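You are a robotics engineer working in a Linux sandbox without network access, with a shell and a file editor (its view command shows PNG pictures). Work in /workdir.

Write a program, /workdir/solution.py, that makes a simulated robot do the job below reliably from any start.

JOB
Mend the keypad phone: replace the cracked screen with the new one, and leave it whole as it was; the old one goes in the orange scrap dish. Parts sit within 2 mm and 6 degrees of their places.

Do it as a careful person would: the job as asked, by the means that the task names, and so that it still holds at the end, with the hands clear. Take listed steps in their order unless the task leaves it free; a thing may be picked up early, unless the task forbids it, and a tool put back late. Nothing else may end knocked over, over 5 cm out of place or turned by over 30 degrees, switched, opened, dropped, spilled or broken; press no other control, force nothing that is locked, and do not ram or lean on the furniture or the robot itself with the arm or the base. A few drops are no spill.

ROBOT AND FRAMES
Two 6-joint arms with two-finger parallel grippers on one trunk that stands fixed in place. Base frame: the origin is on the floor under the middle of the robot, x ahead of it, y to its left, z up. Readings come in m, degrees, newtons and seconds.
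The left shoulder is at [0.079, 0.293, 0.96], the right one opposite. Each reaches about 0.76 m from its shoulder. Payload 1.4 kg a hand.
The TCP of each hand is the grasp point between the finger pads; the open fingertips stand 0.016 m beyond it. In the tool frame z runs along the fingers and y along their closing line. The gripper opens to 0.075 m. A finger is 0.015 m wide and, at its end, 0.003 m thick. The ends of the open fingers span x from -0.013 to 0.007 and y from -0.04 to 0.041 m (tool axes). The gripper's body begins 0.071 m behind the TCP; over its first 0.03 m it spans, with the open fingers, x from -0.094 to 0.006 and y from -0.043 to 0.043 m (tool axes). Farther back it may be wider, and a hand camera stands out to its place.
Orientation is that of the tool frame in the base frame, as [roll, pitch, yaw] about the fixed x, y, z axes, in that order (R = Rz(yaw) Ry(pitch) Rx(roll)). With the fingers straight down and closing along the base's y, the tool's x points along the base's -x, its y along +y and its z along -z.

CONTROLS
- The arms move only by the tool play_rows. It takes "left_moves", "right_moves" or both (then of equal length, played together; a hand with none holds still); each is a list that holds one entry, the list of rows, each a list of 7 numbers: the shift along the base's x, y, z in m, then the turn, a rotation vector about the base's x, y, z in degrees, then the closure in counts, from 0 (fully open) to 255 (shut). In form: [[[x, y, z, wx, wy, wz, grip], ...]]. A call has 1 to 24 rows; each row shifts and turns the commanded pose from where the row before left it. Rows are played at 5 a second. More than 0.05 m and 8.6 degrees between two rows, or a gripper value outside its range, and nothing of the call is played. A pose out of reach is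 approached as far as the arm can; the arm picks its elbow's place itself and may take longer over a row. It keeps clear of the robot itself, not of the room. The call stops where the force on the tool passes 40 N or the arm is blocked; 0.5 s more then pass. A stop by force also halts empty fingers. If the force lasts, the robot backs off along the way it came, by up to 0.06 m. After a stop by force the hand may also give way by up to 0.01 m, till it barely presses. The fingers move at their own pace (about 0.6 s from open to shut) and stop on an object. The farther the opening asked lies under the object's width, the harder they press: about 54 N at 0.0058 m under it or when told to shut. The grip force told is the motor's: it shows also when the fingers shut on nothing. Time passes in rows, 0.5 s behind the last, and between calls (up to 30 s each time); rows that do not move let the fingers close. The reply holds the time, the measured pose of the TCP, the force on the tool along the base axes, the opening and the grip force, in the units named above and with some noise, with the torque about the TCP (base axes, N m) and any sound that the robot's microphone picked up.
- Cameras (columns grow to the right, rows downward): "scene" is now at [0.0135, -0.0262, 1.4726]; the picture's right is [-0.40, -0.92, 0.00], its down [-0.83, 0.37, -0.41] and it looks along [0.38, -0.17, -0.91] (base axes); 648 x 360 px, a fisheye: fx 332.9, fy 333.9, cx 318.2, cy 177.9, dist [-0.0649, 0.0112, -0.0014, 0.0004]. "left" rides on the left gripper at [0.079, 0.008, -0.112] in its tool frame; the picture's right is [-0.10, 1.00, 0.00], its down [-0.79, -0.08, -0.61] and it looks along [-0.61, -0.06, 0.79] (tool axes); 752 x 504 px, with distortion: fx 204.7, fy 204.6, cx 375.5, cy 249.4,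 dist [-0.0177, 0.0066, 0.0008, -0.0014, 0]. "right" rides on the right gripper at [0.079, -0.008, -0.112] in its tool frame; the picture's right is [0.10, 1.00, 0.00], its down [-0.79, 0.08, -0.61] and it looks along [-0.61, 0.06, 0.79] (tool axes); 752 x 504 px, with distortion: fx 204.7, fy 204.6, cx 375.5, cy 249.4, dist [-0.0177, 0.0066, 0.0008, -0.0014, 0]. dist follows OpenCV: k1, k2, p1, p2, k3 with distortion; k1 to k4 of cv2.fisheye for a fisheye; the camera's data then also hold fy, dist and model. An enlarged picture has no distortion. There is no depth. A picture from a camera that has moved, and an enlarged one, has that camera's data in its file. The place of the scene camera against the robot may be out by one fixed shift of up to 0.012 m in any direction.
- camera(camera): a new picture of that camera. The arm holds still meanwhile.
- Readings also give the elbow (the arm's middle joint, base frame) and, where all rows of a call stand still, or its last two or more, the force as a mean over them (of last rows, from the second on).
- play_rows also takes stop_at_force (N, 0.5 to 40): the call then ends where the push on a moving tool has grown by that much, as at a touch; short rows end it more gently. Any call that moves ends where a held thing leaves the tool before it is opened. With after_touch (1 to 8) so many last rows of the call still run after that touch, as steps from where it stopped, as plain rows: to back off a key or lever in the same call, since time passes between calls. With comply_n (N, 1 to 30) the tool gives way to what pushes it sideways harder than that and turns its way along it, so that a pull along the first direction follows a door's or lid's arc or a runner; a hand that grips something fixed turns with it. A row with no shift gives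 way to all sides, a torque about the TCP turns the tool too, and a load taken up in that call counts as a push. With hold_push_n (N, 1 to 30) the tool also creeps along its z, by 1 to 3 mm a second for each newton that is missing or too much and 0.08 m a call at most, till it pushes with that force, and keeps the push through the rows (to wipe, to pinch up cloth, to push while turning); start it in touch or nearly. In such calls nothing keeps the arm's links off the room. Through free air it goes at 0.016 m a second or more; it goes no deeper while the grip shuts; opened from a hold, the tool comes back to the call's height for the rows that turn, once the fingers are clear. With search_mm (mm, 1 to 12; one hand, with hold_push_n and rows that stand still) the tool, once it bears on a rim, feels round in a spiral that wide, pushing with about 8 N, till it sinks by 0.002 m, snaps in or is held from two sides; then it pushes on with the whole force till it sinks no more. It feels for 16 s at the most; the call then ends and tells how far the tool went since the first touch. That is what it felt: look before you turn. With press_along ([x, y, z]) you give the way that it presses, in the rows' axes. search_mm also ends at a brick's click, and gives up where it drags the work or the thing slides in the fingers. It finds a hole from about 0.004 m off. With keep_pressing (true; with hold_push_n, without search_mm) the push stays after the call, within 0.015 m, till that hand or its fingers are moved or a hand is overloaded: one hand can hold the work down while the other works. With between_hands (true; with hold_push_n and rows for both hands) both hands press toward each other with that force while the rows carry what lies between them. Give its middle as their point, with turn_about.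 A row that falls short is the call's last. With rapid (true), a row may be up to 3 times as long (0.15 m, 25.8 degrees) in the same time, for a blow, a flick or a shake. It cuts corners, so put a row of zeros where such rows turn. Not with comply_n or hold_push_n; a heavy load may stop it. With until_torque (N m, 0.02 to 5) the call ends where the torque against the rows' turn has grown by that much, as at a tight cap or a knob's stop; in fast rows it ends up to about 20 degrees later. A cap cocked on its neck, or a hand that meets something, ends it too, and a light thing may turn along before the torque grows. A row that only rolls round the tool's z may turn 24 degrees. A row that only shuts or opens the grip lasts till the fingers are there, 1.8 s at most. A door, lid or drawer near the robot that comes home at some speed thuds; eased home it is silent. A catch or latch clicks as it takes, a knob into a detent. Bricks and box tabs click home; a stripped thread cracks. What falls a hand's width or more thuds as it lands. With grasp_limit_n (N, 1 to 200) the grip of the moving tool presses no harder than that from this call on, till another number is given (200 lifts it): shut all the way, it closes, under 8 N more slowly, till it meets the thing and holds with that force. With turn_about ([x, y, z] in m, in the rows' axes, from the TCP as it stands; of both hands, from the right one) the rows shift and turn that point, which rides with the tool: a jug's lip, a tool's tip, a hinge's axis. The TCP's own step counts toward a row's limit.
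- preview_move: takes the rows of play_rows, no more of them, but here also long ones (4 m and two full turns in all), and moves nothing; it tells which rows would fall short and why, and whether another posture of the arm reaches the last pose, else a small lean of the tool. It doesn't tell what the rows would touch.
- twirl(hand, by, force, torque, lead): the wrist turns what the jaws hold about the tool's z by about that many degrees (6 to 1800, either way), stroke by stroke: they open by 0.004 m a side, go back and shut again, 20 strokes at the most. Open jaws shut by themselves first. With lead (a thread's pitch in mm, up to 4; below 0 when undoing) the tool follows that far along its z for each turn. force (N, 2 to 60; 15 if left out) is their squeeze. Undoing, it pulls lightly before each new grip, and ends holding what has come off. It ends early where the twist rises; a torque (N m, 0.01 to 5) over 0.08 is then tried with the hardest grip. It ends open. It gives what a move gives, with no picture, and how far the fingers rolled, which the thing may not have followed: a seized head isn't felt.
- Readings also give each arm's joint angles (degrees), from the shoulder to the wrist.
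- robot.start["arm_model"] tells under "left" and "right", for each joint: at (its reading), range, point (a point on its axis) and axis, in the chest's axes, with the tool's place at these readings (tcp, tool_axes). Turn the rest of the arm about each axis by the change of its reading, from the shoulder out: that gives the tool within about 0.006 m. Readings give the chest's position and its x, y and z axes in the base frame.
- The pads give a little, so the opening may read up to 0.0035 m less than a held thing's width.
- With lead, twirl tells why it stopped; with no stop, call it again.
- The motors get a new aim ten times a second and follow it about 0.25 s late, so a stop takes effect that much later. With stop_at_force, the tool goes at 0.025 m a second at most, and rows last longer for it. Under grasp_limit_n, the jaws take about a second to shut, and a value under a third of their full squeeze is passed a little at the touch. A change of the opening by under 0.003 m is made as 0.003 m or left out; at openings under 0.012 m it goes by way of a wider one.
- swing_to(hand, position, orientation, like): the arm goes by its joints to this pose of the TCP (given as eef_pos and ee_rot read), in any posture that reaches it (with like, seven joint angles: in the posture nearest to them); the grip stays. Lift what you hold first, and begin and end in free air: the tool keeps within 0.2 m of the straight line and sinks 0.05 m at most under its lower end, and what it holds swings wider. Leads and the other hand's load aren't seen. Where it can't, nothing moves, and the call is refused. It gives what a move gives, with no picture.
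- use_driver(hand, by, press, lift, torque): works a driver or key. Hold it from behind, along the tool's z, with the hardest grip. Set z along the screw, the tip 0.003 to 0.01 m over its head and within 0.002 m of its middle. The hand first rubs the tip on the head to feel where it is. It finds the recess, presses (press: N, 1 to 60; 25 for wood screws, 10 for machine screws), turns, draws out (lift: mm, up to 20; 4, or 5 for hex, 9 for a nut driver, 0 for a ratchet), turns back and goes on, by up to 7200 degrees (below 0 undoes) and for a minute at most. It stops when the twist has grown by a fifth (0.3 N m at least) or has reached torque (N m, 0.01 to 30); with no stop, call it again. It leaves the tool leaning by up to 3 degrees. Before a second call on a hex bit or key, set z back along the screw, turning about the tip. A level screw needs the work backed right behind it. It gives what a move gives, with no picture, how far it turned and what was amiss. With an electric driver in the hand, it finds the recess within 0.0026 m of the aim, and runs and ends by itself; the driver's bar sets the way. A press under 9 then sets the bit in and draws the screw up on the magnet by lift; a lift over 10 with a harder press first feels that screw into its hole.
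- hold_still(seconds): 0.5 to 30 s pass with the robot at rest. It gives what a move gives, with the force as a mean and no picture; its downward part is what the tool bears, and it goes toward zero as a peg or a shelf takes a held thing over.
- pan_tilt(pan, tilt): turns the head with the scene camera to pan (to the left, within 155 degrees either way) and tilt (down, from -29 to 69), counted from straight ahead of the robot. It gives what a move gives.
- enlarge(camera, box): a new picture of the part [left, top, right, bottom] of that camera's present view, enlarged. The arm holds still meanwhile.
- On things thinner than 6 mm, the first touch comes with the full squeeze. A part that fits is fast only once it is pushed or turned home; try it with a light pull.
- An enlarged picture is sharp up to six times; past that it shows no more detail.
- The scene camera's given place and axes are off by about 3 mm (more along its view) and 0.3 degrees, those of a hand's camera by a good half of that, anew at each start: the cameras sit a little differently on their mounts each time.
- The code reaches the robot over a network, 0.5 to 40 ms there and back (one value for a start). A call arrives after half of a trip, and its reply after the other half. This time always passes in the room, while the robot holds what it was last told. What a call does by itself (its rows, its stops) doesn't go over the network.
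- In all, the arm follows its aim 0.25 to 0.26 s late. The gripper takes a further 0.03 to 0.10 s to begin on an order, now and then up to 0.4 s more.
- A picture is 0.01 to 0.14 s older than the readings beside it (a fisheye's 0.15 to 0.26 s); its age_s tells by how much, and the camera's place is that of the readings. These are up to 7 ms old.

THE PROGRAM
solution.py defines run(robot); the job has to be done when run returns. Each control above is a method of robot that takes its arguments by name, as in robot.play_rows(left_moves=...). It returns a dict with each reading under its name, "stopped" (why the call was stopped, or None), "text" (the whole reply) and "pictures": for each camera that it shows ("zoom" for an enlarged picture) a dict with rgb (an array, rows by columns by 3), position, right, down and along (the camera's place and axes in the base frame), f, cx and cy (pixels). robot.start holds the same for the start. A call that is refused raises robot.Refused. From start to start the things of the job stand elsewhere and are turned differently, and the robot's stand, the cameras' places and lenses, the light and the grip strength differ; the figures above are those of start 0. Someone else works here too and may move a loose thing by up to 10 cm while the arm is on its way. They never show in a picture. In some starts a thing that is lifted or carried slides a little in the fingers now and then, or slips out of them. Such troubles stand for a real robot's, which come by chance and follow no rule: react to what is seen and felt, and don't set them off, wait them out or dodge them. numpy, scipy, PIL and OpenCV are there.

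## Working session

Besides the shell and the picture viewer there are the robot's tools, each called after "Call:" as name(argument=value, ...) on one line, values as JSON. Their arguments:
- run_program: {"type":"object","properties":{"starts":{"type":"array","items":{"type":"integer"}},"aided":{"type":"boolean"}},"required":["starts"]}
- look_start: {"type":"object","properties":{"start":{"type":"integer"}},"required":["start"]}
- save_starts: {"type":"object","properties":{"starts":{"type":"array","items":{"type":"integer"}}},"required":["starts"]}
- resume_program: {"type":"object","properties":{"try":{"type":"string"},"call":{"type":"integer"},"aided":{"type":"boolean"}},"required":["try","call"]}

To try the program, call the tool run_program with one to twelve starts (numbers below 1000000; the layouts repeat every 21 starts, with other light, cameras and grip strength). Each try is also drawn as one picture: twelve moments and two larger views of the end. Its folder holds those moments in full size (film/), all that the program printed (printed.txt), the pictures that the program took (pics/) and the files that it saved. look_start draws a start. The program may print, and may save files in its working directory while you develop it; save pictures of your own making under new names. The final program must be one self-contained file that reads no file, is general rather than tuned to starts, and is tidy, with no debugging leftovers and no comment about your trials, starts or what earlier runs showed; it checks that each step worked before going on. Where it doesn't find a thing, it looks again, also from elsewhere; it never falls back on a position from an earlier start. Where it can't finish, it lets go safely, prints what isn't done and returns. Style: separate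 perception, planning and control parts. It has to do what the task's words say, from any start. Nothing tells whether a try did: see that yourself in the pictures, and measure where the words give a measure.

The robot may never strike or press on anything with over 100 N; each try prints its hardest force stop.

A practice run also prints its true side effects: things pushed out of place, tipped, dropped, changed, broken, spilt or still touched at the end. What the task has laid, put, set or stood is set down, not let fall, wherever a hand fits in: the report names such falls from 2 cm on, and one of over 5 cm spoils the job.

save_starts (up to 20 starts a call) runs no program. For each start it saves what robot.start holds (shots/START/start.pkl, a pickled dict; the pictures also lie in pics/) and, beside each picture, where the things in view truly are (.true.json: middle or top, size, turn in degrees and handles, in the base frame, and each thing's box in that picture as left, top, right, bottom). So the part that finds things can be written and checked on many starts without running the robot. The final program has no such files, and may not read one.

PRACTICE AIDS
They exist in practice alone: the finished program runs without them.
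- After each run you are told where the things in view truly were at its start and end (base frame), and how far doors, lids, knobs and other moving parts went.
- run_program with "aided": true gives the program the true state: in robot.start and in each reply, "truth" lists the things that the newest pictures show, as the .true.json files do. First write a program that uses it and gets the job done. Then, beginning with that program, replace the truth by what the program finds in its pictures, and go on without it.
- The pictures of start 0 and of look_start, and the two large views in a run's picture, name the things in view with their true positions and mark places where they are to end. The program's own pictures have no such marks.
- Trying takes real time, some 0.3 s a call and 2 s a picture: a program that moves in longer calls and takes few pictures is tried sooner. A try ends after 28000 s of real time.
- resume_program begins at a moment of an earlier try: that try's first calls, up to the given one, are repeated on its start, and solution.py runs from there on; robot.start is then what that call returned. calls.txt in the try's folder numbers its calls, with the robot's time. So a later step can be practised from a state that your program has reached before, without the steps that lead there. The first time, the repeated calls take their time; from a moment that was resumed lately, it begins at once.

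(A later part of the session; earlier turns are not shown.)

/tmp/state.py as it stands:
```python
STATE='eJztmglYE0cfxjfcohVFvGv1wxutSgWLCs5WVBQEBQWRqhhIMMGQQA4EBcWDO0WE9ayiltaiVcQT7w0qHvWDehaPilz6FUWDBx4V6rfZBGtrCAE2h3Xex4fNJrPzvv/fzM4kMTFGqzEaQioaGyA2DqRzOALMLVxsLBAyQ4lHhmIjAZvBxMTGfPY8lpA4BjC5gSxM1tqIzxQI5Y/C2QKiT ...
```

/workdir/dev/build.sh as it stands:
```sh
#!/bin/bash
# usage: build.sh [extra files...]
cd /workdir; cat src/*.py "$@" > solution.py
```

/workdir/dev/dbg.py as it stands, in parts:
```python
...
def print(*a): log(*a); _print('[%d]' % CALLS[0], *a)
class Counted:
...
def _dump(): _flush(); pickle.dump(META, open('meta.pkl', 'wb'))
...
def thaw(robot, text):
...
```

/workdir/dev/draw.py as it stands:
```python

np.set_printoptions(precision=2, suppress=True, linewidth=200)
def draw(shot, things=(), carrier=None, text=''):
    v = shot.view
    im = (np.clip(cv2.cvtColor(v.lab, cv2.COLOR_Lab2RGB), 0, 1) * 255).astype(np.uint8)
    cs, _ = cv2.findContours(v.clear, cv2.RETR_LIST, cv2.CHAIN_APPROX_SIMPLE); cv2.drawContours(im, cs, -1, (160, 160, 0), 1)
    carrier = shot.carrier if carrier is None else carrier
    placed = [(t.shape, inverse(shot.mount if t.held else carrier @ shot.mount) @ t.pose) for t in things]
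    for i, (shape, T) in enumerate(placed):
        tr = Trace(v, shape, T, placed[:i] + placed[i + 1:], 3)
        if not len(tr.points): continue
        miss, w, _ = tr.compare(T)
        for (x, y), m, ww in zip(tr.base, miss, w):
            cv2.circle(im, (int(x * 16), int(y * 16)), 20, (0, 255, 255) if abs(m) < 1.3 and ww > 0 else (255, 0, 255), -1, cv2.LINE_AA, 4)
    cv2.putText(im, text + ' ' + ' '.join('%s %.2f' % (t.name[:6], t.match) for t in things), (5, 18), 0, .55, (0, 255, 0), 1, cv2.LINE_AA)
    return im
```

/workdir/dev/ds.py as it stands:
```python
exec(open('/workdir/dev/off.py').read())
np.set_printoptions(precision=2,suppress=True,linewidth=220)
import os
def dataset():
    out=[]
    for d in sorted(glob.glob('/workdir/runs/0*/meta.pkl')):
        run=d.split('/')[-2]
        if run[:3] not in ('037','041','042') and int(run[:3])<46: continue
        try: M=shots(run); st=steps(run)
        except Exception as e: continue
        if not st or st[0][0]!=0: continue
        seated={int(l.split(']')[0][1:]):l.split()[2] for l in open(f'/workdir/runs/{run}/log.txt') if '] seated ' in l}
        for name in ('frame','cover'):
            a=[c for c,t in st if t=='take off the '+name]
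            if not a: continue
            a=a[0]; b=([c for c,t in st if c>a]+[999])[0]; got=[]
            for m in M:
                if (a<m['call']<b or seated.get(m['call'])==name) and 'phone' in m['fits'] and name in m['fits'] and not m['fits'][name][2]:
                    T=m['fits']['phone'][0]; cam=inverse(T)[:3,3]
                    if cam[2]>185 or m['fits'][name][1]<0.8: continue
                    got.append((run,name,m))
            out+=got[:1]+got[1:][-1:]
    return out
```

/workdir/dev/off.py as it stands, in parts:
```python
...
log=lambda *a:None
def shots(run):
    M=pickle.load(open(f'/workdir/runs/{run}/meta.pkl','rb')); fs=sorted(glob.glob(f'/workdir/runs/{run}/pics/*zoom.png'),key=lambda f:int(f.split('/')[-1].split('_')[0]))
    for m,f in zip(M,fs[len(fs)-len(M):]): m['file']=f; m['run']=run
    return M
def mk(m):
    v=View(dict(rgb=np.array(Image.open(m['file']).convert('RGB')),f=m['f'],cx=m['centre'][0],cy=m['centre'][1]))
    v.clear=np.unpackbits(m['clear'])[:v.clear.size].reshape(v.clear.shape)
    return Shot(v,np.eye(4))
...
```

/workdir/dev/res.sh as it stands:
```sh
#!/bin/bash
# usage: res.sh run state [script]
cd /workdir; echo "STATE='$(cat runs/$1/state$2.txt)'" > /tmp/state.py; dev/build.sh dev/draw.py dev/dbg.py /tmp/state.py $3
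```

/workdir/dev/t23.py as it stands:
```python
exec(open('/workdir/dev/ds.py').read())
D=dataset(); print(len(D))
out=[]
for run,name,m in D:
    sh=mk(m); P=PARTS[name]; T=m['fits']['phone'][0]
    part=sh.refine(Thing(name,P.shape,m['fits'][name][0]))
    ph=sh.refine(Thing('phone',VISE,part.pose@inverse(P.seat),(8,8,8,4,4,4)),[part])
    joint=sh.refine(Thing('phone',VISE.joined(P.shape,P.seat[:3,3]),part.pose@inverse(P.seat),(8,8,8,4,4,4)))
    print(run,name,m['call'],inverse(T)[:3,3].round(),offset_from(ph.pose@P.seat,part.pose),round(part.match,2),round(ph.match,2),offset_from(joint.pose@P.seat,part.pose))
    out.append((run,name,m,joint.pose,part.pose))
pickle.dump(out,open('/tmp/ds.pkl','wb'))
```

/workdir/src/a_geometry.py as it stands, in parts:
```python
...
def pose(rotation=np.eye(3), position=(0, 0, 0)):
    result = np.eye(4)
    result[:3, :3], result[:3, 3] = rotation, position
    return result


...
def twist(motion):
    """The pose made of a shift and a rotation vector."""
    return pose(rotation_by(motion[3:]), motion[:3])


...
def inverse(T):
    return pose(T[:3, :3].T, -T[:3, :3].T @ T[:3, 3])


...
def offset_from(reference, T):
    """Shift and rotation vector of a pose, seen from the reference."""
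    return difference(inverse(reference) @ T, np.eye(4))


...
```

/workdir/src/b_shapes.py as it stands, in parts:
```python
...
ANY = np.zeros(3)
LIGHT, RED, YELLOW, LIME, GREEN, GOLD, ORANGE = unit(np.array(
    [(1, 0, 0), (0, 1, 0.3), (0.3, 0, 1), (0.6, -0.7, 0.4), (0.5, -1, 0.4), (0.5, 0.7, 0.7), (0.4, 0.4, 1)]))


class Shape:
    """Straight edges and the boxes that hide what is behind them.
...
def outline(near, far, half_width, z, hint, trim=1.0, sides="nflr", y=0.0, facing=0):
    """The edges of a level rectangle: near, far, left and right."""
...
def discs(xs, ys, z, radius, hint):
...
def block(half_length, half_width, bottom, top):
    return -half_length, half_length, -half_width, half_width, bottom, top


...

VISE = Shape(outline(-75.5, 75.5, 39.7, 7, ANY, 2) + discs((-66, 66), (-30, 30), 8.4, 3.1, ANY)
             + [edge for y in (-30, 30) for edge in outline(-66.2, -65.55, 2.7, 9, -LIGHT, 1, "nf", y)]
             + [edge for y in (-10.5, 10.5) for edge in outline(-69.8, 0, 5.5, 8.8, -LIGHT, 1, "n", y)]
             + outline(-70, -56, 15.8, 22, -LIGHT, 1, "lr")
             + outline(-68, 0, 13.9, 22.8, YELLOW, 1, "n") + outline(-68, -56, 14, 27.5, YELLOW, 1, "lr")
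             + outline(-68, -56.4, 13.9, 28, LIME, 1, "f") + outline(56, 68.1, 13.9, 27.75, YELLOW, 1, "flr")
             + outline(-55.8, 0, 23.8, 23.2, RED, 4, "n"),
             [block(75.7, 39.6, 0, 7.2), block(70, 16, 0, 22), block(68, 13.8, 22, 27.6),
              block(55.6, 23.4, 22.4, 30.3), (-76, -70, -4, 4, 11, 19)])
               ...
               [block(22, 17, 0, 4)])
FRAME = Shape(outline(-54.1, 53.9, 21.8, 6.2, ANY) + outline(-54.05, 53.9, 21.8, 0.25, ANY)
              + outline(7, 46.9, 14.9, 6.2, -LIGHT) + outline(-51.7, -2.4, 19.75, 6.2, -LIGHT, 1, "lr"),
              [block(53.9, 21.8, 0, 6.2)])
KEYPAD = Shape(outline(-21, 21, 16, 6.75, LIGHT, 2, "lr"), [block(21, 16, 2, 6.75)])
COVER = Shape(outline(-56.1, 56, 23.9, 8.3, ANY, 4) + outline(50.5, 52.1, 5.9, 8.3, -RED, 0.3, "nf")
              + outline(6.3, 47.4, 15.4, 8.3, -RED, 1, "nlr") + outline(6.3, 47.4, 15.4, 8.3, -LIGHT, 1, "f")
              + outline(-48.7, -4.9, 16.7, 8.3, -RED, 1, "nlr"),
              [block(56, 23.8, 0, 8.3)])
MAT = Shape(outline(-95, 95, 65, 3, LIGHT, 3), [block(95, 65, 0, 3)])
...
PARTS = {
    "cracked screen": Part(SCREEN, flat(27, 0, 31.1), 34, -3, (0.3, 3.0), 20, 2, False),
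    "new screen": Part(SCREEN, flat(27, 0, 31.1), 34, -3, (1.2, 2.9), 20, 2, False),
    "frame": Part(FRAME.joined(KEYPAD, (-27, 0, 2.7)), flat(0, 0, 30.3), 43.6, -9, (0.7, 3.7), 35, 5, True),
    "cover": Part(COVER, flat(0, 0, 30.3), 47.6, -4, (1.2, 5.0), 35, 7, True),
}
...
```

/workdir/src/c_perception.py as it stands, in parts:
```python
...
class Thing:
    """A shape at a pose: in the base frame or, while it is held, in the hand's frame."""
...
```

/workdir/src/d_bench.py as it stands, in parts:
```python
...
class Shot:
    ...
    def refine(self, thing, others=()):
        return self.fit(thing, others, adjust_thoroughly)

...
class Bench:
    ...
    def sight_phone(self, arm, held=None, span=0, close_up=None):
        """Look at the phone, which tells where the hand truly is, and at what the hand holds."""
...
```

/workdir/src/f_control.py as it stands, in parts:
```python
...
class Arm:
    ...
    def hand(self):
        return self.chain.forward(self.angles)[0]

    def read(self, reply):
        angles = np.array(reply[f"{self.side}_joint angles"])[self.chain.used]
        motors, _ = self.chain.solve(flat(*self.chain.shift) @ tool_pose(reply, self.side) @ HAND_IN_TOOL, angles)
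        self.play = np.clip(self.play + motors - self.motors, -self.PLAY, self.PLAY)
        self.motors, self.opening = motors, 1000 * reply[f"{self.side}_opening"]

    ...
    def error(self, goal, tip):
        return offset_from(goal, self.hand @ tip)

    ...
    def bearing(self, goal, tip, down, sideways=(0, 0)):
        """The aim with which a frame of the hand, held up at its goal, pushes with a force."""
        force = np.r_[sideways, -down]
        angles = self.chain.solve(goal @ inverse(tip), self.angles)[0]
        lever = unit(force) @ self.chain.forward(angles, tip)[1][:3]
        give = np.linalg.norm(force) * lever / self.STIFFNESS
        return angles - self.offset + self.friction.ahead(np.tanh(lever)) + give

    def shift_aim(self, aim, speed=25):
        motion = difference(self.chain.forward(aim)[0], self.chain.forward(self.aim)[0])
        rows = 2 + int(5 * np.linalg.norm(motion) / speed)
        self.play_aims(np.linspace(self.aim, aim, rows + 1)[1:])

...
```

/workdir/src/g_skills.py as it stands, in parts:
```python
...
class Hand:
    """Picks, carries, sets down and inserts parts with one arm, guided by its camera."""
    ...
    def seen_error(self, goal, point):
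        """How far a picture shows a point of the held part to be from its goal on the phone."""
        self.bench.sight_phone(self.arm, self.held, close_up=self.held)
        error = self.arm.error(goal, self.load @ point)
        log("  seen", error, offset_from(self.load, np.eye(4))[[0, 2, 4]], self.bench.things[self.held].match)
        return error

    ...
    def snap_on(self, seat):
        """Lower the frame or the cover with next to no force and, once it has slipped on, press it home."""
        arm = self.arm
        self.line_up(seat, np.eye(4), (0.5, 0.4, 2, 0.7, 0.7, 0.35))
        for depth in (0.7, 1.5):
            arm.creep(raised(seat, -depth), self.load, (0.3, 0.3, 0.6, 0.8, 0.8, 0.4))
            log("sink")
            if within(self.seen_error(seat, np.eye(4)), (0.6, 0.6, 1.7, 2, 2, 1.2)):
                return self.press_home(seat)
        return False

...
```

```bash
cd /workdir; python3 - <<'E'
f='src/b_shapes.py'
s=open(f).read()
a=s.index('VISE = Shape('); b=s.index('             [block(75.7')
s=s[:a]+'''VISE = Shape(outline(-75.4, 0, 39.7, 7, LIGHT, 2, "n") + outline(0, 75.5, 39.7, 7, ANY, 2, "f")
             + outline(-75.5, 75.5, 39.83, 6.7, GREY, 2, "lr", 0.09) + discs((-65.85, 65.85), (-30, 30), 8.35, 3.2, ANY)
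             + [edge for y in (-30, 30) for edge in outline(-66.2, -65.6, 2.7, 8.95, -LIGHT, 1, "nf", y)]
             + [edge for y in (-10.5, 10.5) for edge in outline(-69.8, 0, 5.5, 8.8, -LIGHT, 1, "n", y)]
             + outline(-70, -56, 15.75, 22, -LIGHT, 1, "lr")
             + outline(-68, 0, 13.9, 22.75, YELLOW, 1, "n") + outline(-68, -56, 13.95, 27.5, YELLOW, 1, "lr")
             + outline(-68, -56.45, 13.9, 28, LIME, 1, "f") + outline(56, 68.1, 13.9, 27.75, YELLOW, 1, "flr")
             + outline(-55.9, 0, 23.8, 23.15, RED, 4, "n"),
'''+s[b:]
s=s.replace('''(0.5, 0.7, 0.7), (0.4, 0.4, 1)]))
''','''(0.5, 0.7, 0.7), (0.4, 0.4, 1)]))
GREY = np.array([0.5, -2, -0.8])    # a faint change, so it counts double
''')
s=s.replace('''FRAME = Shape(outline(-54.1, 53.9, 21.8, 6.2, ANY) + outline(-54.05, 53.9, 21.8, 0.25, ANY)
              + outline(7, 46.9, 14.9,''','''FRAME = Shape(outline(-54.1, 53.9, 21.7, 6.2, ANY) + outline(-54.1, 53.9, 21.8, 0.2, ANY)
              + outline(7, 46.9, 14.95,''')
a=s.index('COVER = Shape('); b=s.index('              [block(56, 23.8')
s=s[:a]+'''COVER = Shape(outline(-56.25, 56, 23.9, 8.27, ANY, 4) + outline(50.45, 52.1, 5.9, 8.27, -RED, 0.3, "nf")
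              + outline(6.25, 47.4, 15.43, 8.27, -RED, 1, "nlr") + outline(6.25, 47.4, 15.43, 8.27, -LIGHT, 1, "f")
              + outline(-48.8, -4.9, 16.7, 8.27, -RED, 1, "nlr"),
'''+s[b:]
open(f,'w').write(s)
E
python3 dev/t23.py | awk '{print}' | grep -E " (1[0-9][0-9]|2[0-9][0-9]|3[0-9][0-9]) \[" | cut -c1-110
cat > dev/t25.py <<'E'
exec(open('/workdir/dev/ds.py').read())
for run in sys.argv[1:]:
    M={m['call']:m for m in shots(run)}; L=open(f'/workdir/runs/{run}/log.txt').read().split('\n'); n=0
    for i,l in enumerate(L):
        if l.endswith('] sink') and n<int(os.environ.get('N',12)):
            n+=1; c=int(L[i+1].split(']')[0][1:]); m=M[c]; sh=mk(m); name=[k for k in m['fits'] if k!='phone'][0]; P=PARTS[name]
            part=sh.refine(Thing(name,P.shape,m['fits'][name][0])); ph=sh.refine(Thing('phone',VISE,m['fits']['phone'][0],(8,8,8,4,4,4)),[part])
            nxt=[x for x in L[i+2:i+8] if 'press' in x]; res='' if not nxt or 'press 5' not in L[i+2] else 'SNAP' if any('snap' in x for x in nxt) else 'pressed in vain'
            print(run,c,name,offset_from(ph.pose@P.seat,part.pose),round(part.match,2),round(ph.match,2),res)
E
python3 dev/t25.py 042_start{11,15,16,17,12,13,14,18,20}
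```

```text
037_start1 frame 163 [-90.   8. 177.] [ 0.02  0.02 -0.16  0.01  0.44  0.01] 0.98 0.94 [-0.06  0.01  0.1   0.05
037_start1 cover 194 [-130.    9.  129.] [-0.21 -0.03  0.14  0.    0.1  -0.15] 0.97 0.91 [-0.19 -0.01  0.08  0
037_start3 frame 151 [-101.   10.  172.] [-0.01 -0.05 -0.01  0.16  0.21  0.13] 0.98 0.95 [-0.04 -0.    0.06  0
037_start3 cover 185 [-97.   9. 173.] [ 0.12 -0.05 -0.14 -0.09  0.19  0.04] 0.98 0.96 [ 0.08 -0.02 -0.09 -0.15
041_start6 frame 149 [-118.   11.  154.] [ 0.   -0.05  0.07 -0.17 -0.1  -0.06] 0.98 0.95 [ 0.03 -0.02 -0.01 -0
041_start6 cover 190 [-136.   10.  127.] [-0.01 -0.04  0.14  0.02 -0.12 -0.05] 0.97 0.93 [ 0.03 -0.02  0.03  0
041_start8 frame 154 [-91.   8. 174.] [ 0.06 -0.07 -0.09 -0.78  0.22  0.05] 0.96 0.96 [ 0.02 -0.05 -0.01 -0.81
041_start8 cover 212 [-119.   10.  148.] [-0.09 -0.02  0.26  0.08 -0.11 -0.02] 0.98 0.96 [-0.04  0.    0.09  0
041_start9 frame 215 [-137.    8.  135.] [-0.18 -0.03  0.24  0.24 -0.09  0.04] 0.87 0.93 [-0.14 -0.    0.09  0
041_start9 cover 257 [-135.    9.  130.] [-0.12 -0.01  0.08  0.02  0.01  0.07] 0.98 0.95 [-0.11  0.01  0.05 -0
042_start12 frame 154 [-91.  10. 176.] [ 0.08 -0.11 -0.19  0.75  0.22  0.09] 0.95 0.97 [ 0.02  0.01 -0.03  0.5
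042_start12 cover 202 [-123.    8.  144.] [-0.03 -0.03  0.16  0.04 -0.1   0.16] 0.98 0.95 [ 0.01  0.01  0.04 -
042_start13 frame 164 [-119.   10.  149.] [ 0.1  -0.04 -0.02 -0.21 -0.2  -0.05] 0.96 0.95 [ 0.11 -0.03 -0.1  -
042_start13 cover 210 [-111.    8.  149.] [-0.04 -0.03  0.07  0.02  0.03  0.14] 0.94 0.95 [-0.03  0.01  0.03 -
042_start14 frame 169 [-115.    8.  154.] [ 0.1  -0.04 -0.25  0.62 -0.02  0.08] 0.91 0.95 [ 0.07  0.02 -0.11  
042_start14 cover 220 [-131.    7.  127.] [-0.15 -0.03  0.1   0.14  0.07 -0.2 ] 0.97 0.91 [-0.13 -0.01  0.06  
042_start16 frame 318 [-140.    6.  123.] [ 0.15 -0.02  0.17 -0.19 -0.34 -0.11] 0.95 0.95 [ 0.18 -0.02  0.05 -
042_start16 cover 359 [-129.    7.  133.] [-0.15 -0.04  0.18 -0.03 -0.    0.12] 0.98 0.94 [-0.12  0.    0.08 -
042_start17 frame 190 [-134.    6.  134.] [-0.12 -0.06  0.08  0.29 -0.01  0.04] 0.86 0.92 [-0.12 -0.01  0.06  
042_start17 cover 309 [-136.   10.  125.] [-0.1  -0.01  0.07 -0.01  0.    0.05] 0.97 0.93 [-0.09 -0.    0.05 -
042_start18 frame 218 [-122.    8.  147.] [ 0.2  -0.14 -0.24  0.7  -0.08  0.17] 0.93 0.96 [ 0.18 -0.04 -0.17  
042_start18 cover 257 [-119.    7.  145.] [-0.02 -0.05  0.08  0.04 -0.04  0.02] 0.96 0.97 [-0.01 -0.01  0.03 -
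042_start20 frame 184 [-112.    7.  157.] [ 0.1  -0.02 -0.3  -0.45  0.11 -0.08] 0.95 0.95 [ 0.05 -0.03 -0.13 -
042_start20 cover 216 [-105.    7.  158.] [ 0.04 -0.01 -0.18 -0.02  0.17 -0.14] 0.98 0.96 [ 0.    0.   -0.04  
042_start11 216 frame [ 0.12 -0.1   1.7   0.28  0.99 -0.11] 0.96 0.93 
042_start11 218 frame [ 0.08 -0.15  1.87  0.43  0.91 -0.11] 0.96 0.93 
042_start11 224 frame [ 0.06  0.    1.76 -0.08  0.5  -0.03] 0.97 0.93 
042_start11 226 frame [ 0.16 -0.15  1.5  -0.09  0.53 -0.09] 0.97 0.93 
042_start11 239 frame [ 0.04 -0.13  1.72  0.12  0.77 -0.16] 0.97 0.93 
042_start11 241 frame [ 0.12 -0.25  1.6   0.1   0.69 -0.21] 0.97 0.93 
042_start11 278 frame [ 1.69 -0.93  3.51 -0.15  0.4  -0.04] 0.94 0.94 
042_start11 280 frame [ 3.47 -1.98  4.48 -0.31 -0.08 -0.03] 0.9 0.95 
042_start11 286 frame [-0.38 -0.22  3.74  0.04  0.11 -0.02] 0.95 0.93 
042_start11 288 frame [-0.2  -0.19  3.35  0.02 -0.05 -0.05] 0.96 0.93 
042_start11 296 frame [ 2.36 -1.11  3.15 -0.36 -0.13 -0.07] 0.96 0.94 
042_start11 298 frame [ 2.3  -1.09  3.23 -0.24 -0.25 -0.03] 0.95 0.94 
042_start15 177 frame [ 0.14 -0.15  1.5   0.22  0.51 -0.03] 0.91 0.93 
042_start15 179 frame [ 0.12 -0.2   1.53  0.26  0.4  -0.02] 0.91 0.93 
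042_start15 187 frame [ 2.16 -1.33  2.83 -0.06  0.12 -0.24] 0.91 0.94 
042_start15 189 frame [ 2.46 -1.4   2.65 -0.14 -0.07 -0.23] 0.92 0.93 
042_start15 197 frame [ 0.16 -0.2   1.6  -0.74  0.12 -0.24] 0.91 0.93 
042_start15 199 frame [ 0.16 -0.16  1.64 -0.69  0.05 -0.27] 0.91 0.93 
042_start15 234 frame [ 0.17 -0.14  1.54 -0.1   0.66 -0.25] 0.91 0.93 
042_start15 236 frame [ 0.12 -0.19  1.52 -0.09  0.67 -0.26] 0.91 0.93 
042_start15 245 frame [-0.05 -0.18  1.69  0.03  0.68 -0.19] 0.9 0.93 
042_start15 247 frame [-0.02 -0.22  1.65  0.04  0.63 -0.17] 0.9 0.94 
042_start15 253 frame [-0.03 -0.06  1.7  -0.25  0.66 -0.12] 0.91 0.93 
042_start15 255 frame [-0.01 -0.21  1.68 -0.24  0.6  -0.13] 0.9 0.94 
042_start16 180 frame [-0.05 -0.21  1.64  0.15  0.29  0.1 ] 0.94 0.97 pressed in vain
042_start16 194 frame [-0.07 -0.04  1.75  0.45  0.81  0.07] 0.96 0.96 
042_start16 196 frame [-0.05 -0.13  1.67  0.44  0.77  0.05] 0.95 0.97 pressed in vain
042_start16 208 frame [ 0.07 -0.16  1.62  0.23  0.92 -0.07] 0.92 0.97 
042_start16 210 frame [ 0.2  -0.19  1.53  0.2   0.78  0.02] 0.93 0.97 pressed in vain
042_start16 273 frame [ 0.08 -0.14  1.59  0.11  0.13  0.04] 0.91 0.97 pressed in vain
042_start16 287 frame [0.17 0.02 1.52 0.13 0.13 0.08] 0.91 0.97 pressed in vain
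042_start16 310 frame [-0.08 -0.42  1.5  -0.26 -0.06 -0.02] 0.9 0.96 SNAP
042_start16 350 cover [ 0.45 -0.11  1.31  0.17  0.58  0.12] 0.97 0.98 SNAP
042_start17 182 frame [-0.05 -0.31  1.44  0.48  0.07  0.14] 0.94 0.97 SNAP
042_start17 218 cover [0.6  0.14 4.83 0.99 0.53 0.16] 0.96 0.96 
042_start17 220 cover [ 0.56 -0.17  4.77  0.93  0.64  0.11] 0.97 0.96 
042_start17 226 cover [ 0.74 -0.64  5.09  0.44  0.32  0.1 ] 0.96 0.96 
042_start17 228 cover [ 1.   -0.78  5.29  0.68  0.39  0.09] 0.96 0.96 
042_start17 243 cover [ 0.74 -0.67  5.24  0.55  0.27  0.05] 0.96 0.96 
042_start17 245 cover [ 0.74 -0.62  4.81  0.69  0.53  0.04] 0.95 0.95 
042_start17 301 cover [ 0.37 -0.03  1.11  0.23  0.06  0.04] 0.95 0.97 SNAP
042_start12 146 frame [ 0.2  -0.46  1.28  0.63  0.2   0.02] 0.93 0.98 SNAP
042_start12 193 cover [0.53 0.1  1.25 0.5  0.05 0.12] 0.97 0.98 SNAP
042_start13 156 frame [ 0.28 -0.08  1.33  0.51  0.03  0.1 ] 0.92 0.98 SNAP
042_start13 199 cover [ 0.7  -0.33  5.18  0.51  0.18  0.2 ] 0.97 0.97 
042_start13 201 cover [ 0.44 -0.19  1.24  0.71  0.41  0.17] 0.97 0.97 SNAP
042_start14 145 frame [ 0.21 -0.24  1.61  0.5   0.05  0.19] 0.94 0.97 
042_start14 147 frame [ 0.24 -0.32  1.21  0.57  0.04  0.2 ] 0.91 0.96 pressed in vain
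042_start14 161 frame [ 0.25 -0.16  1.36  0.27 -0.28 -0.1 ] 0.86 0.97 SNAP
042_start14 200 cover [ 2.3  -0.66  5.63  0.35  0.53 -0.07] 0.92 0.96 
042_start14 202 cover [ 2.5  -0.69  5.4   0.37  0.67  0.02] 0.93 0.96 
042_start14 210 cover [ 0.92 -0.1   0.76  0.33  0.31  0.17] 0.94 0.92 
042_start14 212 cover [ 0.94 -0.13  0.74  0.33  0.26  0.15] 0.94 0.92 SNAP
042_start18 210 frame [-0.05 -0.26  1.48  0.44 -0.3  -0.05] 0.88 0.97 SNAP
042_start18 246 cover [ 0.55 -0.61  5.2   0.15 -0.14 -0.08] 0.97 0.98 
042_start18 248 cover [ 0.4  -0.37  1.09  0.34  0.19 -0.05] 0.97 0.98 SNAP
042_start20 175 frame [-0.02  0.09  0.96  0.68 -0.08 -0.02] 0.9 0.97 SNAP
042_start20 207 cover [0.09 0.11 0.93 0.65 0.34 0.07] 0.92 0.97 SNAP
```

```bash
cd /workdir; cat > dev/e9.py <<'E'
class Done(BaseException): pass
def press_home(self, seat):
    arm = self.arm; arm.heard = ''
    def push(down, side=(0,0)):
        arm.shift_aim(arm.bearing(seat, self.load, down, side), 20); r = arm.robot.last
        log('push', down, side, 'F', np.array(r['left_force']), 'T', np.array(r['left_torque']), arm.error(seat, self.load), arm.heard); self.seen_error(seat, np.eye(4))
        if 'snap' in arm.heard: raise Done
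    for d in (2, 5, 10, 14, 18, 22): push(d)
    for side in ((5,0),(-5,0),(0,4),(0,-4)): push(18, side)
    raise Done
Hand.press_home = press_home
_run = run
def run(robot):
    try: _run(robot)
    except Done: pass
E
sed -i 's/(0.6, 0.6, 1.7, 2, 2, 1.2)/(0.7, 0.7, 2.0, 2, 2, 1.2)/' src/g_skills.py
dev/res.sh 042_start15 148 dev/e9.py
```

```text
(no output)
```

Call:
resume_program(try="042_start15", call=148)

```text
start 15: the program ran to its end; ended at 278 s after 30 calls; force stops 0; side effects: keypad frame is still touched; picture: runs/045_start15/film.png
truly, at the start (base frame, m): new screen middle [0.493, 0.119, 0.766], turned -95.0 degrees; keypad middle [0.438, 0.0, 0.786], turned -90.0 degrees; front cover middle [0.465, 0.0, 0.784], turned -90.0 degrees; cracked screen middle [0.492, 0.0, 0.783], turned -90.0 degrees; orange scrap dish top [0.458, -0.178, 0.754], turned -81.0 degrees; scrap dish middle [0.458, -0.178, 0.76], turned -81.0 degrees; screen rest middle [0.438, 0.158, 0.757], turned -95.0 degrees; kitchen scale tare button middle [0.584, 0.065, 0.769], slid to -0.0 (shut 0.0, open 0.002)
truly, at the end (base frame, m): new screen middle [0.492, 0.0, 0.783], turned -90.0 degrees; keypad middle [0.438, 0.0, 0.786], turned -90.0 degrees; screen frame middle [0.465, 0.0, 0.783], turned -90.0 degrees; front cover middle [0.381, -0.095, 0.754], turned -90.0 degrees; cracked screen middle [0.458, -0.177, 0.756], turned -66.0 degrees; orange scrap dish top [0.458, -0.177, 0.754], turned -81.0 degrees; kitchen scale tare button middle [0.584, 0.065, 0.769], slid to -0.0 (shut 0.0, open 0.002); screen rest middle [0.438, 0.158, 0.757], turned -95.0 degrees; scrap dish middle [0.458, -0.177, 0.76], turned -81.0 degrees;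 kitchen scale middle [0.67, 0.12, 0.759], turned -90.0 degrees; glue cap middle [0.754, -0.175, 0.763], turned -122.0 degrees; precision screwdriver middle [0.691, -0.317, 0.758], turned -57.0 degrees; glue tube middle [0.803, -0.198, 0.763], turned -123.0 degrees; scrap parts tub middle [0.86, 0.025, 0.77], turned -90.0 degrees; silicone work mat middle [0.728, -0.302, 0.751], turned -90.0 degrees; good parts tub middle [0.86, 0.15, 0.77], turned -90.0 degrees
truly, parts that move: kitchen scale tare button slides from 0 (shut) to 2 (open) mm: -0 at the start, -0 to -0 on the way, -0 at the end
```

```bash
cd /workdir; head -70 runs/045*/log.txt
```

```text
[148] == press the frame back on 239.2
[159] grip frame 42.7 1.63 1.93 0.9
[166]   seen [-0.94 -0.38  0.88  0.19  0.27  0.07] [ -9.84   1.72 -25.59] 0.92
[168]   seen [ 0.46 -0.07 -0.33  0.35 -0.11 -0.06] [ -9.89   1.76 -25.58] 0.94
[169] sink
[170]   seen [-0.02  0.01  1.51  0.32  0.08  0.07] [ -9.78   1.63 -25.6 ] 0.93
[171] push 2 (0, 0) F [ 2.5 -2.7  3.9] T [-0.04 -0.01  0.04] [-0.08 -0.11  1.28  0.12 -0.12  0.05] 
[172]   seen [ 0.16 -0.19  1.34  0.14 -0.16  0.04] [ -9.77   1.62 -25.6 ] 0.93
[173] push 5 (0, 0) F [ 2.1 -2.7  7.1] T [ 0.   -0.02  0.05] [ 0.   -0.03  0.68  0.02 -0.34  0.  ] 
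[174]   seen [ 0.14 -0.24  1.27 -0.07 -0.34 -0.01] [ -9.75   1.63 -25.64] 0.92
[175] push 10 (0, 0) F [-0.1 -0.7 12.7] T [ 0.   -0.05  0.05] [-0.26  0.08  0.22  0.06 -0.16 -0.08] 
[176]   seen [ 0.1  -0.28  1.21 -0.   -0.27 -0.01] [ -9.69   1.58 -25.63] 0.93
[177] push 14 (0, 0) F [-3.8  1.4 14.7] T [-0.09 -0.15  0.09] [-0.64  0.84 -0.65  0.2  -0.21  0.02] snap
[178]   seen [-0.2  -0.    0.22 -0.05 -0.08 -0.03] [ -9.79   1.54 -25.97] 0.92
[178] cpu 2.28
```

```bash
cd /workdir; dev/res.sh 042_start16 154 dev/e9.py
```

```text
(no output)
```

Call:
resume_program(try="042_start16", call=154)

```text
start 16: the program ran to its end; ended at 271 s after 31 calls; force stops 0; side effects: keypad frame is still touched; picture: runs/046_start16/film.png
truly, at the start (base frame, m): new screen middle [0.544, 0.16, 0.766], turned -95.0 degrees; keypad middle [0.488, 0.05, 0.786], turned -90.0 degrees; front cover middle [0.515, 0.05, 0.784], turned -90.0 degrees; cracked screen middle [0.542, 0.05, 0.783], turned -90.0 degrees; orange scrap dish top [0.46, -0.089, 0.754], turned -55.0 degrees; scrap dish middle [0.46, -0.089, 0.76], turned -55.0 degrees; screen rest middle [0.489, 0.199, 0.757], turned -95.0 degrees; kitchen scale tare button middle [0.634, 0.115, 0.769], slid to -0.0 (shut 0.0, open 0.002); kitchen scale middle [0.72, 0.17, 0.759], turned -90.0 degrees
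truly, at the end (base frame, m): new screen middle [0.542, 0.05, 0.783], turned -90.0 degrees; keypad middle [0.488, 0.05, 0.786], turned -90.0 degrees; screen frame middle [0.515, 0.05, 0.783], turned -90.0 degrees; front cover middle [0.389, 0.062, 0.754], turned -180.0 degrees; cracked screen middle [0.46, -0.091, 0.756], turned -131.0 degrees; orange scrap dish top [0.46, -0.089, 0.754], turned -55.0 degrees; kitchen scale tare button middle [0.634, 0.115, 0.769], slid to -0.0 (shut 0.0, open 0.002); scrap dish middle [0.46, -0.089, 0.76], turned -55.0 degrees; screen rest middle [0.489, 0.199, 0.757], turned -95.0 degrees; kitchen scale middle [0.72, 0.17, 0.759], turned -90.0 degrees; precision screwdriver middle [0.741, -0.267, 0.758], turned -57.0 degrees; glue tube middle [0.853, -0.148, 0.763], turned -123.0 degrees; scrap parts tub middle [0.91, 0.075, 0.77], turned -90.0 degrees; silicone work mat middle [0.778, -0.252, 0.751], turned -90.0 degrees; good parts tub middle [0.91, 0.2, 0.77], turned -90.0 degrees; tweezers middle [0.735, -0.331, 0.757], turned 22.0 degrees
truly, parts that move: kitchen scale tare button slides from 0 (shut) to 2 (open) mm: -0 at the start, -0 to -0 on the way, -0 at the end; tweezer leg turns from 0 (shut) to 3 (open) degrees: -0 at the start, -0 to -0 on the way, -0 at the end
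```

```bash
cd /workdir; head -70 runs/046*/log.txt;  awk '/press the frame/{f=1} f' runs/042_start14/log.txt | head -30
```

```text
[154] == press the frame back on 228.6
[164] grip frame 42.8 2.71 3.09 0.89
[171]   seen [-0.57  0.24  0.03  0.13  0.03 -0.07] [ -7.57   2.77 -27.67] 0.9
[173]   seen [-0.08 -0.15  0.25  0.07 -0.07 -0.06] [ -7.5    2.72 -27.69] 0.9
[174] sink
[175]   seen [-0.16 -0.43  2.54  0.18  0.06 -0.06] [ -7.51   2.73 -27.56] 0.9
[176] sink
[177]   seen [-0.01 -0.36  1.41  0.19  0.09 -0.06] [ -7.52   2.73 -27.52] 0.91
[178] push 2 (0, 0) F [ 3.5 -1.8  4.7] T [ 0.02  0.04 -0.03] [-0.11 -0.31  1.12  0.13 -0.02 -0.05] 
[179]   seen [-0.01 -0.35  1.4   0.09 -0.11  0.  ] [ -7.45   2.69 -27.54] 0.9
[180] push 5 (0, 0) F [-1.3  0.9  6.2] T [ 0.04 -0.02  0.01] [-0.24 -0.3   0.38  0.04 -0.09  0.11] 
[181]   seen [ 0.06 -0.31  1.34  0.03 -0.26  0.07] [ -7.47   2.68 -27.52] 0.91
[182] push 10 (0, 0) F [-1.4  0.6 12.1] T [-0.02 -0.07  0.02] [-0.41  0.02  0.04  0.12 -0.17  0.01] 
[183]   seen [ 0.06 -0.33  1.24  0.11 -0.33  0.01] [ -7.46   2.68 -27.51] 0.9
[184] push 14 (0, 0) F [ 1.1 -0.7 15.4] T [ 0.05  0.01 -0.05] [-0.93 -0.84 -0.5   0.19 -0.2  -0.1 ] snap
[185]   seen [-0.26 -0.03  0.24 -0.02 -0.02  0.03] [ -7.52   2.63 -27.79] 0.91
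[185] cpu 2.36
[123] == press the frame back on None
[133] grip frame 42.7 2.36 2.57 0.94
[140]   seen [-0.87  0.16  0.35  0.27  0.3  -0.05] [ -8.24   2.38 -16.01] 0.94
[143]   seen [-0.39  0.29  0.62  0.21  0.18 -0.11] [ -8.22   2.42 -16.02] 0.94
[144] sink
[145]   seen [ 0.08 -0.27  1.77  0.2   0.18  0.09] [ -8.17   2.32 -16.05] 0.93
[146] sink
[147]   seen [ 0.14 -0.35  1.27  0.25  0.22  0.1 ] [ -8.16   2.31 -16.06] 0.92
[148] press 5 [-0.09 -0.25  0.38  0.08  0.    0.11] 
[149] press 10 [-0.72 -0.09 -0.51  0.08  0.11  0.1 ] 
[150] press 14 [-1.22 -0.09 -1.3  -0.03  0.1   0.08] 
[151] press 17 [-1.88  0.07 -2.19 -0.04  0.2   0.05] 
[152] press 20 [-2.48 -0.52 -2.89  0.03  0.33  0.01] 
[153] press 23 [-2.62 -0.42 -3.59  0.03  0.32  0.01] 
[157]   seen [ 0.45 -0.55 -0.24 -0.13 -0.11  0.13] [ -8.11   2.1  -16.31] 0.91
[159]   seen [-0.23 -0.03 -0.96  0.09  0.    0.2 ] [ -8.2    2.19 -16.32] 0.94
[160] sink
[161]   seen [ 0.11 -0.18  1.41  0.   -0.04 -0.19] [ -8.1    2.05 -16.32] 0.86
[162] press 5 [-0.37  0.04  0.32 -0.04 -0.06 -0.09] 
[163] press 10 [-1.18 -0.12 -0.75  0.02  0.35 -0.14] 
[164] press 14 [-1.71  0.17 -2.26 -0.11  0.19 -0.07] snap
[169] seated frame 0.91 [-0.08 -0.06 -0.14  0.35  0.33  0.02]
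[169] == press the cover back on None
[183] grip cover 46.9 2.94 4.02 0.87
[190]   seen [ 0.61 -1.22  2.6  -0.4  -0.26 -0.01] [ -3.66   3.25 -29.62] 0.9
[192]   seen [ 0.64  0.14 -0.64  0.02 -0.14  0.08] [ -3.77   3.27 -29.58] 0.85
[195]   seen [-0.26  0.05 -2.3   0.06  0.4   0.06] [ -3.61   3.21 -29.63] 0.91
[198]   seen [-0.27  0.23  0.64  0.45  0.65 -0.11] [ -3.63   3.18 -29.58] 0.9
[199] sink
[200]   seen [ 1.74 -0.6   6.4   0.39  0.37 -0.04] [ -3.59   3.24 -29.63] 0.92
```

```bash
cd /workdir; cat > dev/e10.py <<'E'
def run(robot):
    robot = Counted(robot); job = thaw(robot, STATE); hand = job.left; arm = hand.arm; bench = job.bench
    arm.read(robot.start); arm.grip = 255.0
    hand.held = 'frame'; seat = bench.vise @ PARTS['frame'].seat
    bench.things['frame'] = replace(bench.things['frame'], pose=twist((-5.74, 0, 3.43, 0, -27.97, 0)), held=True); bench.things['frame'].pose = inverse(bench.things['frame'].pose)
    bench.sight_phone(arm, 'frame', span=12); hand.seen_error(seat, np.eye(4))
    arm.aim = arm.bearing(seat, hand.load, 14); arm.heard = ''
    def push(down, side=(0,0), turn=(0,0,0)):
        arm.shift_aim(arm.bearing(seat @ twist((0,0,0,*turn)), hand.load, down, side), 20); r = arm.robot.last
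        log('push', down, side, turn, 'F', np.array(r['left_force']), 'T', np.array(r['left_torque']), arm.error(seat, hand.load), arm.heard); hand.seen_error(seat, np.eye(4))
        return 'snap' in arm.heard
    for a in PUSHES:
        if push(*a): break
    _dump()
PUSHES = [(14,),(18,),(18,(0,-4)),(18,(0,4)),(18,(-5,0)),(18,(5,0)),(18,(0,0),(0,3,0)),(18,(0,0),(0,-3,0)),(18,(0,0),(3,0,0)),(18,(0,0),(-3,0,0))]
E
dev/res.sh 042_start16 154 dev/e10.py
```

```text
(no output)
```

Call:
resume_program(try="042_start16", call=183)

```text
start 16: the program ran to its end; ended at 294 s after 22 calls; force stops 0; side effects: keypad frame is still touched; picture: runs/047_start16/film.png
truly, at the start (base frame, m): new screen middle [0.544, 0.16, 0.766], turned -95.0 degrees; keypad middle [0.488, 0.05, 0.786], turned -90.0 degrees; front cover middle [0.515, 0.05, 0.784], turned -90.0 degrees; cracked screen middle [0.542, 0.05, 0.783], turned -90.0 degrees; orange scrap dish top [0.46, -0.089, 0.754], turned -55.0 degrees; scrap dish middle [0.46, -0.089, 0.76], turned -55.0 degrees; screen rest middle [0.489, 0.199, 0.757], turned -95.0 degrees; kitchen scale tare button middle [0.634, 0.115, 0.769], slid to -0.0 (shut 0.0, open 0.002); kitchen scale middle [0.72, 0.17, 0.759], turned -90.0 degrees
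truly, at the end (base frame, m): new screen middle [0.542, 0.05, 0.783], turned -90.0 degrees; keypad middle [0.489, 0.049, 0.787], turned -90.0 degrees; screen frame middle [0.516, 0.05, 0.784], turned -90.0 degrees; front cover middle [0.389, 0.062, 0.754], turned -180.0 degrees; cracked screen middle [0.46, -0.091, 0.756], turned -131.0 degrees; orange scrap dish top [0.46, -0.089, 0.754], turned -55.0 degrees; kitchen scale tare button middle [0.634, 0.115, 0.769], slid to -0.0 (shut 0.0, open 0.002); scrap dish middle [0.46, -0.089, 0.76], turned -55.0 degrees; screen rest middle [0.489, 0.199, 0.757], turned -95.0 degrees; kitchen scale middle [0.72, 0.17, 0.759], turned -90.0 degrees; glue cap middle [0.804, -0.125, 0.763], turned -122.0 degrees; precision screwdriver middle [0.741, -0.267, 0.758], turned -57.0 degrees; glue tube middle [0.853, -0.148, 0.763], turned -123.0 degrees; scrap parts tub middle [0.91, 0.075, 0.77], turned -90.0 degrees; silicone work mat middle [0.778, -0.252, 0.751], turned -90.0 degrees; good parts tub middle [0.91, 0.2, 0.77], turned -90.0 degrees
truly, parts that move: kitchen scale tare button slides from 0 (shut) to 2 (open) mm: -0 at the start, -0 to -0 on the way, -0 at the end
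```

```bash
cd /workdir; head -70 runs/047*/log.txt
```

```text
[156]   seen [-0.06 -0.23  1.57  0.12 -0.13  0.04] [ -5.57   3.22 -28.43] 0.94
[157] push 14 (0, 0) (0, 0, 0) F [-3.4  1.4 15.6] T [-0.1  -0.04  0.  ] [-0.03 -0.24  1.56  0.07 -0.2   0.04] 
[158]   seen [-0.05 -0.24  1.55  0.11 -0.13  0.03] [ -5.57   3.22 -28.43] 0.94
[159] push 18 (0, 0) (0, 0, 0) F [-1.9  1.1 20.3] T [0.14 0.08 0.02] [-0.11 -0.17  0.34  0.14 -0.1   0.01] 
[160]   seen [ 0.   -0.24  1.51  0.12 -0.14  0.04] [ -5.61   3.19 -28.54] 0.94
[161] push 18 (0, -4) (0, 0, 0) F [ 0.2  0.3 19.8] T [0.13 0.07 0.02] [-0.74 -2.66  2.06  0.06 -0.44 -0.22] 
[162]   seen [-0.05 -0.24  1.57  0.1  -0.15  0.02] [ -5.53   2.97 -28.87] 0.95
[163] push 18 (0, 4) (0, 0, 0) F [-5.6 -2.3 19.3] T [ 0.17 -0.08  0.06] [ 1.05  4.06  0.35  0.9  -0.51  0.41] 
[164]   seen [ 0.01 -0.25  1.54  0.08 -0.18  0.02] [ -5.52   2.75 -29.22] 0.95
[165] push 18 (-5, 0) (0, 0, 0) F [-1.4  3.7 21.8] T [-0.11  0.1  -0.1 ] [-2.52 -3.01  1.03  0.09 -0.04 -0.28] 
[166]   seen [ 0.01 -0.26  1.53  0.07 -0.16 -0.  ] [ -5.51   2.54 -29.34] 0.94
[167] push 18 (5, 0) (0, 0, 0) F [-1.8 -1.1 19.8] T [ 0.12  0.2  -0.14] [ 3.39  1.47  2.85  0.36 -0.6   0.39] 
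[168]   seen [ 0.06 -0.28  1.56  0.09 -0.22 -0.02] [ -5.44   2.14 -29.22] 0.95
[169] push 18 (0, 0) (0, 3, 0) F [-4.2  1.1 18.9] T [-0.06 -0.21  0.01] [-1.45 -1.31  0.04  0.78  2.46 -0.23] 
[170]   seen [ 0.17 -0.29  1.46  0.17 -0.11 -0.1 ] [ -5.51   1.71 -26.94] 0.95
[171] push 18 (0, 0) (0, -3, 0) F [-1.6  0.2 21.1] T [-0.05  0.04 -0.08] [ 0.56 -0.72  1.55  0.01 -2.66 -0.05] 
[172]   seen [ 0.18 -0.3   1.51  0.1  -0.26 -0.11] [ -5.4    1.39 -29.31] 0.95
[173] push 18 (0, 0) (3, 0, 0) F [-7.8  5.6 20.2] T [-0.43  0.   -0.07] [0.14 0.01 0.93 2.48 0.02 0.06] 
[174]   seen [ 0.22 -0.32  1.7   0.76 -0.3  -0.1 ] [ -5.36   0.75 -29.  ] 0.95
[175] push 18 (0, 0) (-3, 0, 0) F [-2.1 -1.  19.4] T [ 0.2  -0.04  0.05] [ 0.5  -0.18  0.84 -0.92 -0.8  -0.14] 
[176]   seen [ 0.2  -0.32  1.48  0.09 -0.27 -0.07] [ -5.29   0.38 -29.61] 0.95
```

```bash
cd /workdir; ls; wc -l src/*.py; ls runs | tail -20; ls dev
```

```text
__pycache__
dev
pics
runs
shots
solution.py
src
start0
   87 src/a_geometry.py
  130 src/b_shapes.py
  205 src/c_perception.py
  292 src/d_bench.py
   76 src/e_planning.py
  238 src/f_control.py
  250 src/g_skills.py
  144 src/h_job.py
 1422 total
041_start5
041_start6
041_start7
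041_start8
041_start9
042_start11
042_start12
042_start13
042_start14
042_start15
042_start16
042_start17
042_start18
042_start19
042_start20
043_start15
044_start15
045_start15
046_start16
047_start16
ba.py
ba2.py
ba3.py
ba4.py
base.py
build.sh
dbg.py
draw.py
ds.py
dv.py
e1.py
e10.py
e2.py
e3.py
e4.py
e5.py
e6.py
e7.py
e8.py
e9.py
exp.py
kin.py
mk.sh
mont.py
off.py
ortho.py
raw.py
raw2.py
res.sh
t1.py
t10.py
t11.py
t12.py
t13.py
t14.py
t15.py
t16.py
t17.py
t18.py
t19.py
t2.py
t20.py
t21.py
t22.py
t23.py
t24.py
t25.py
t3.py
t4.py
t5.py
t6.py
t7.py
t8.py
t9.py
tr.py
vis.py
```

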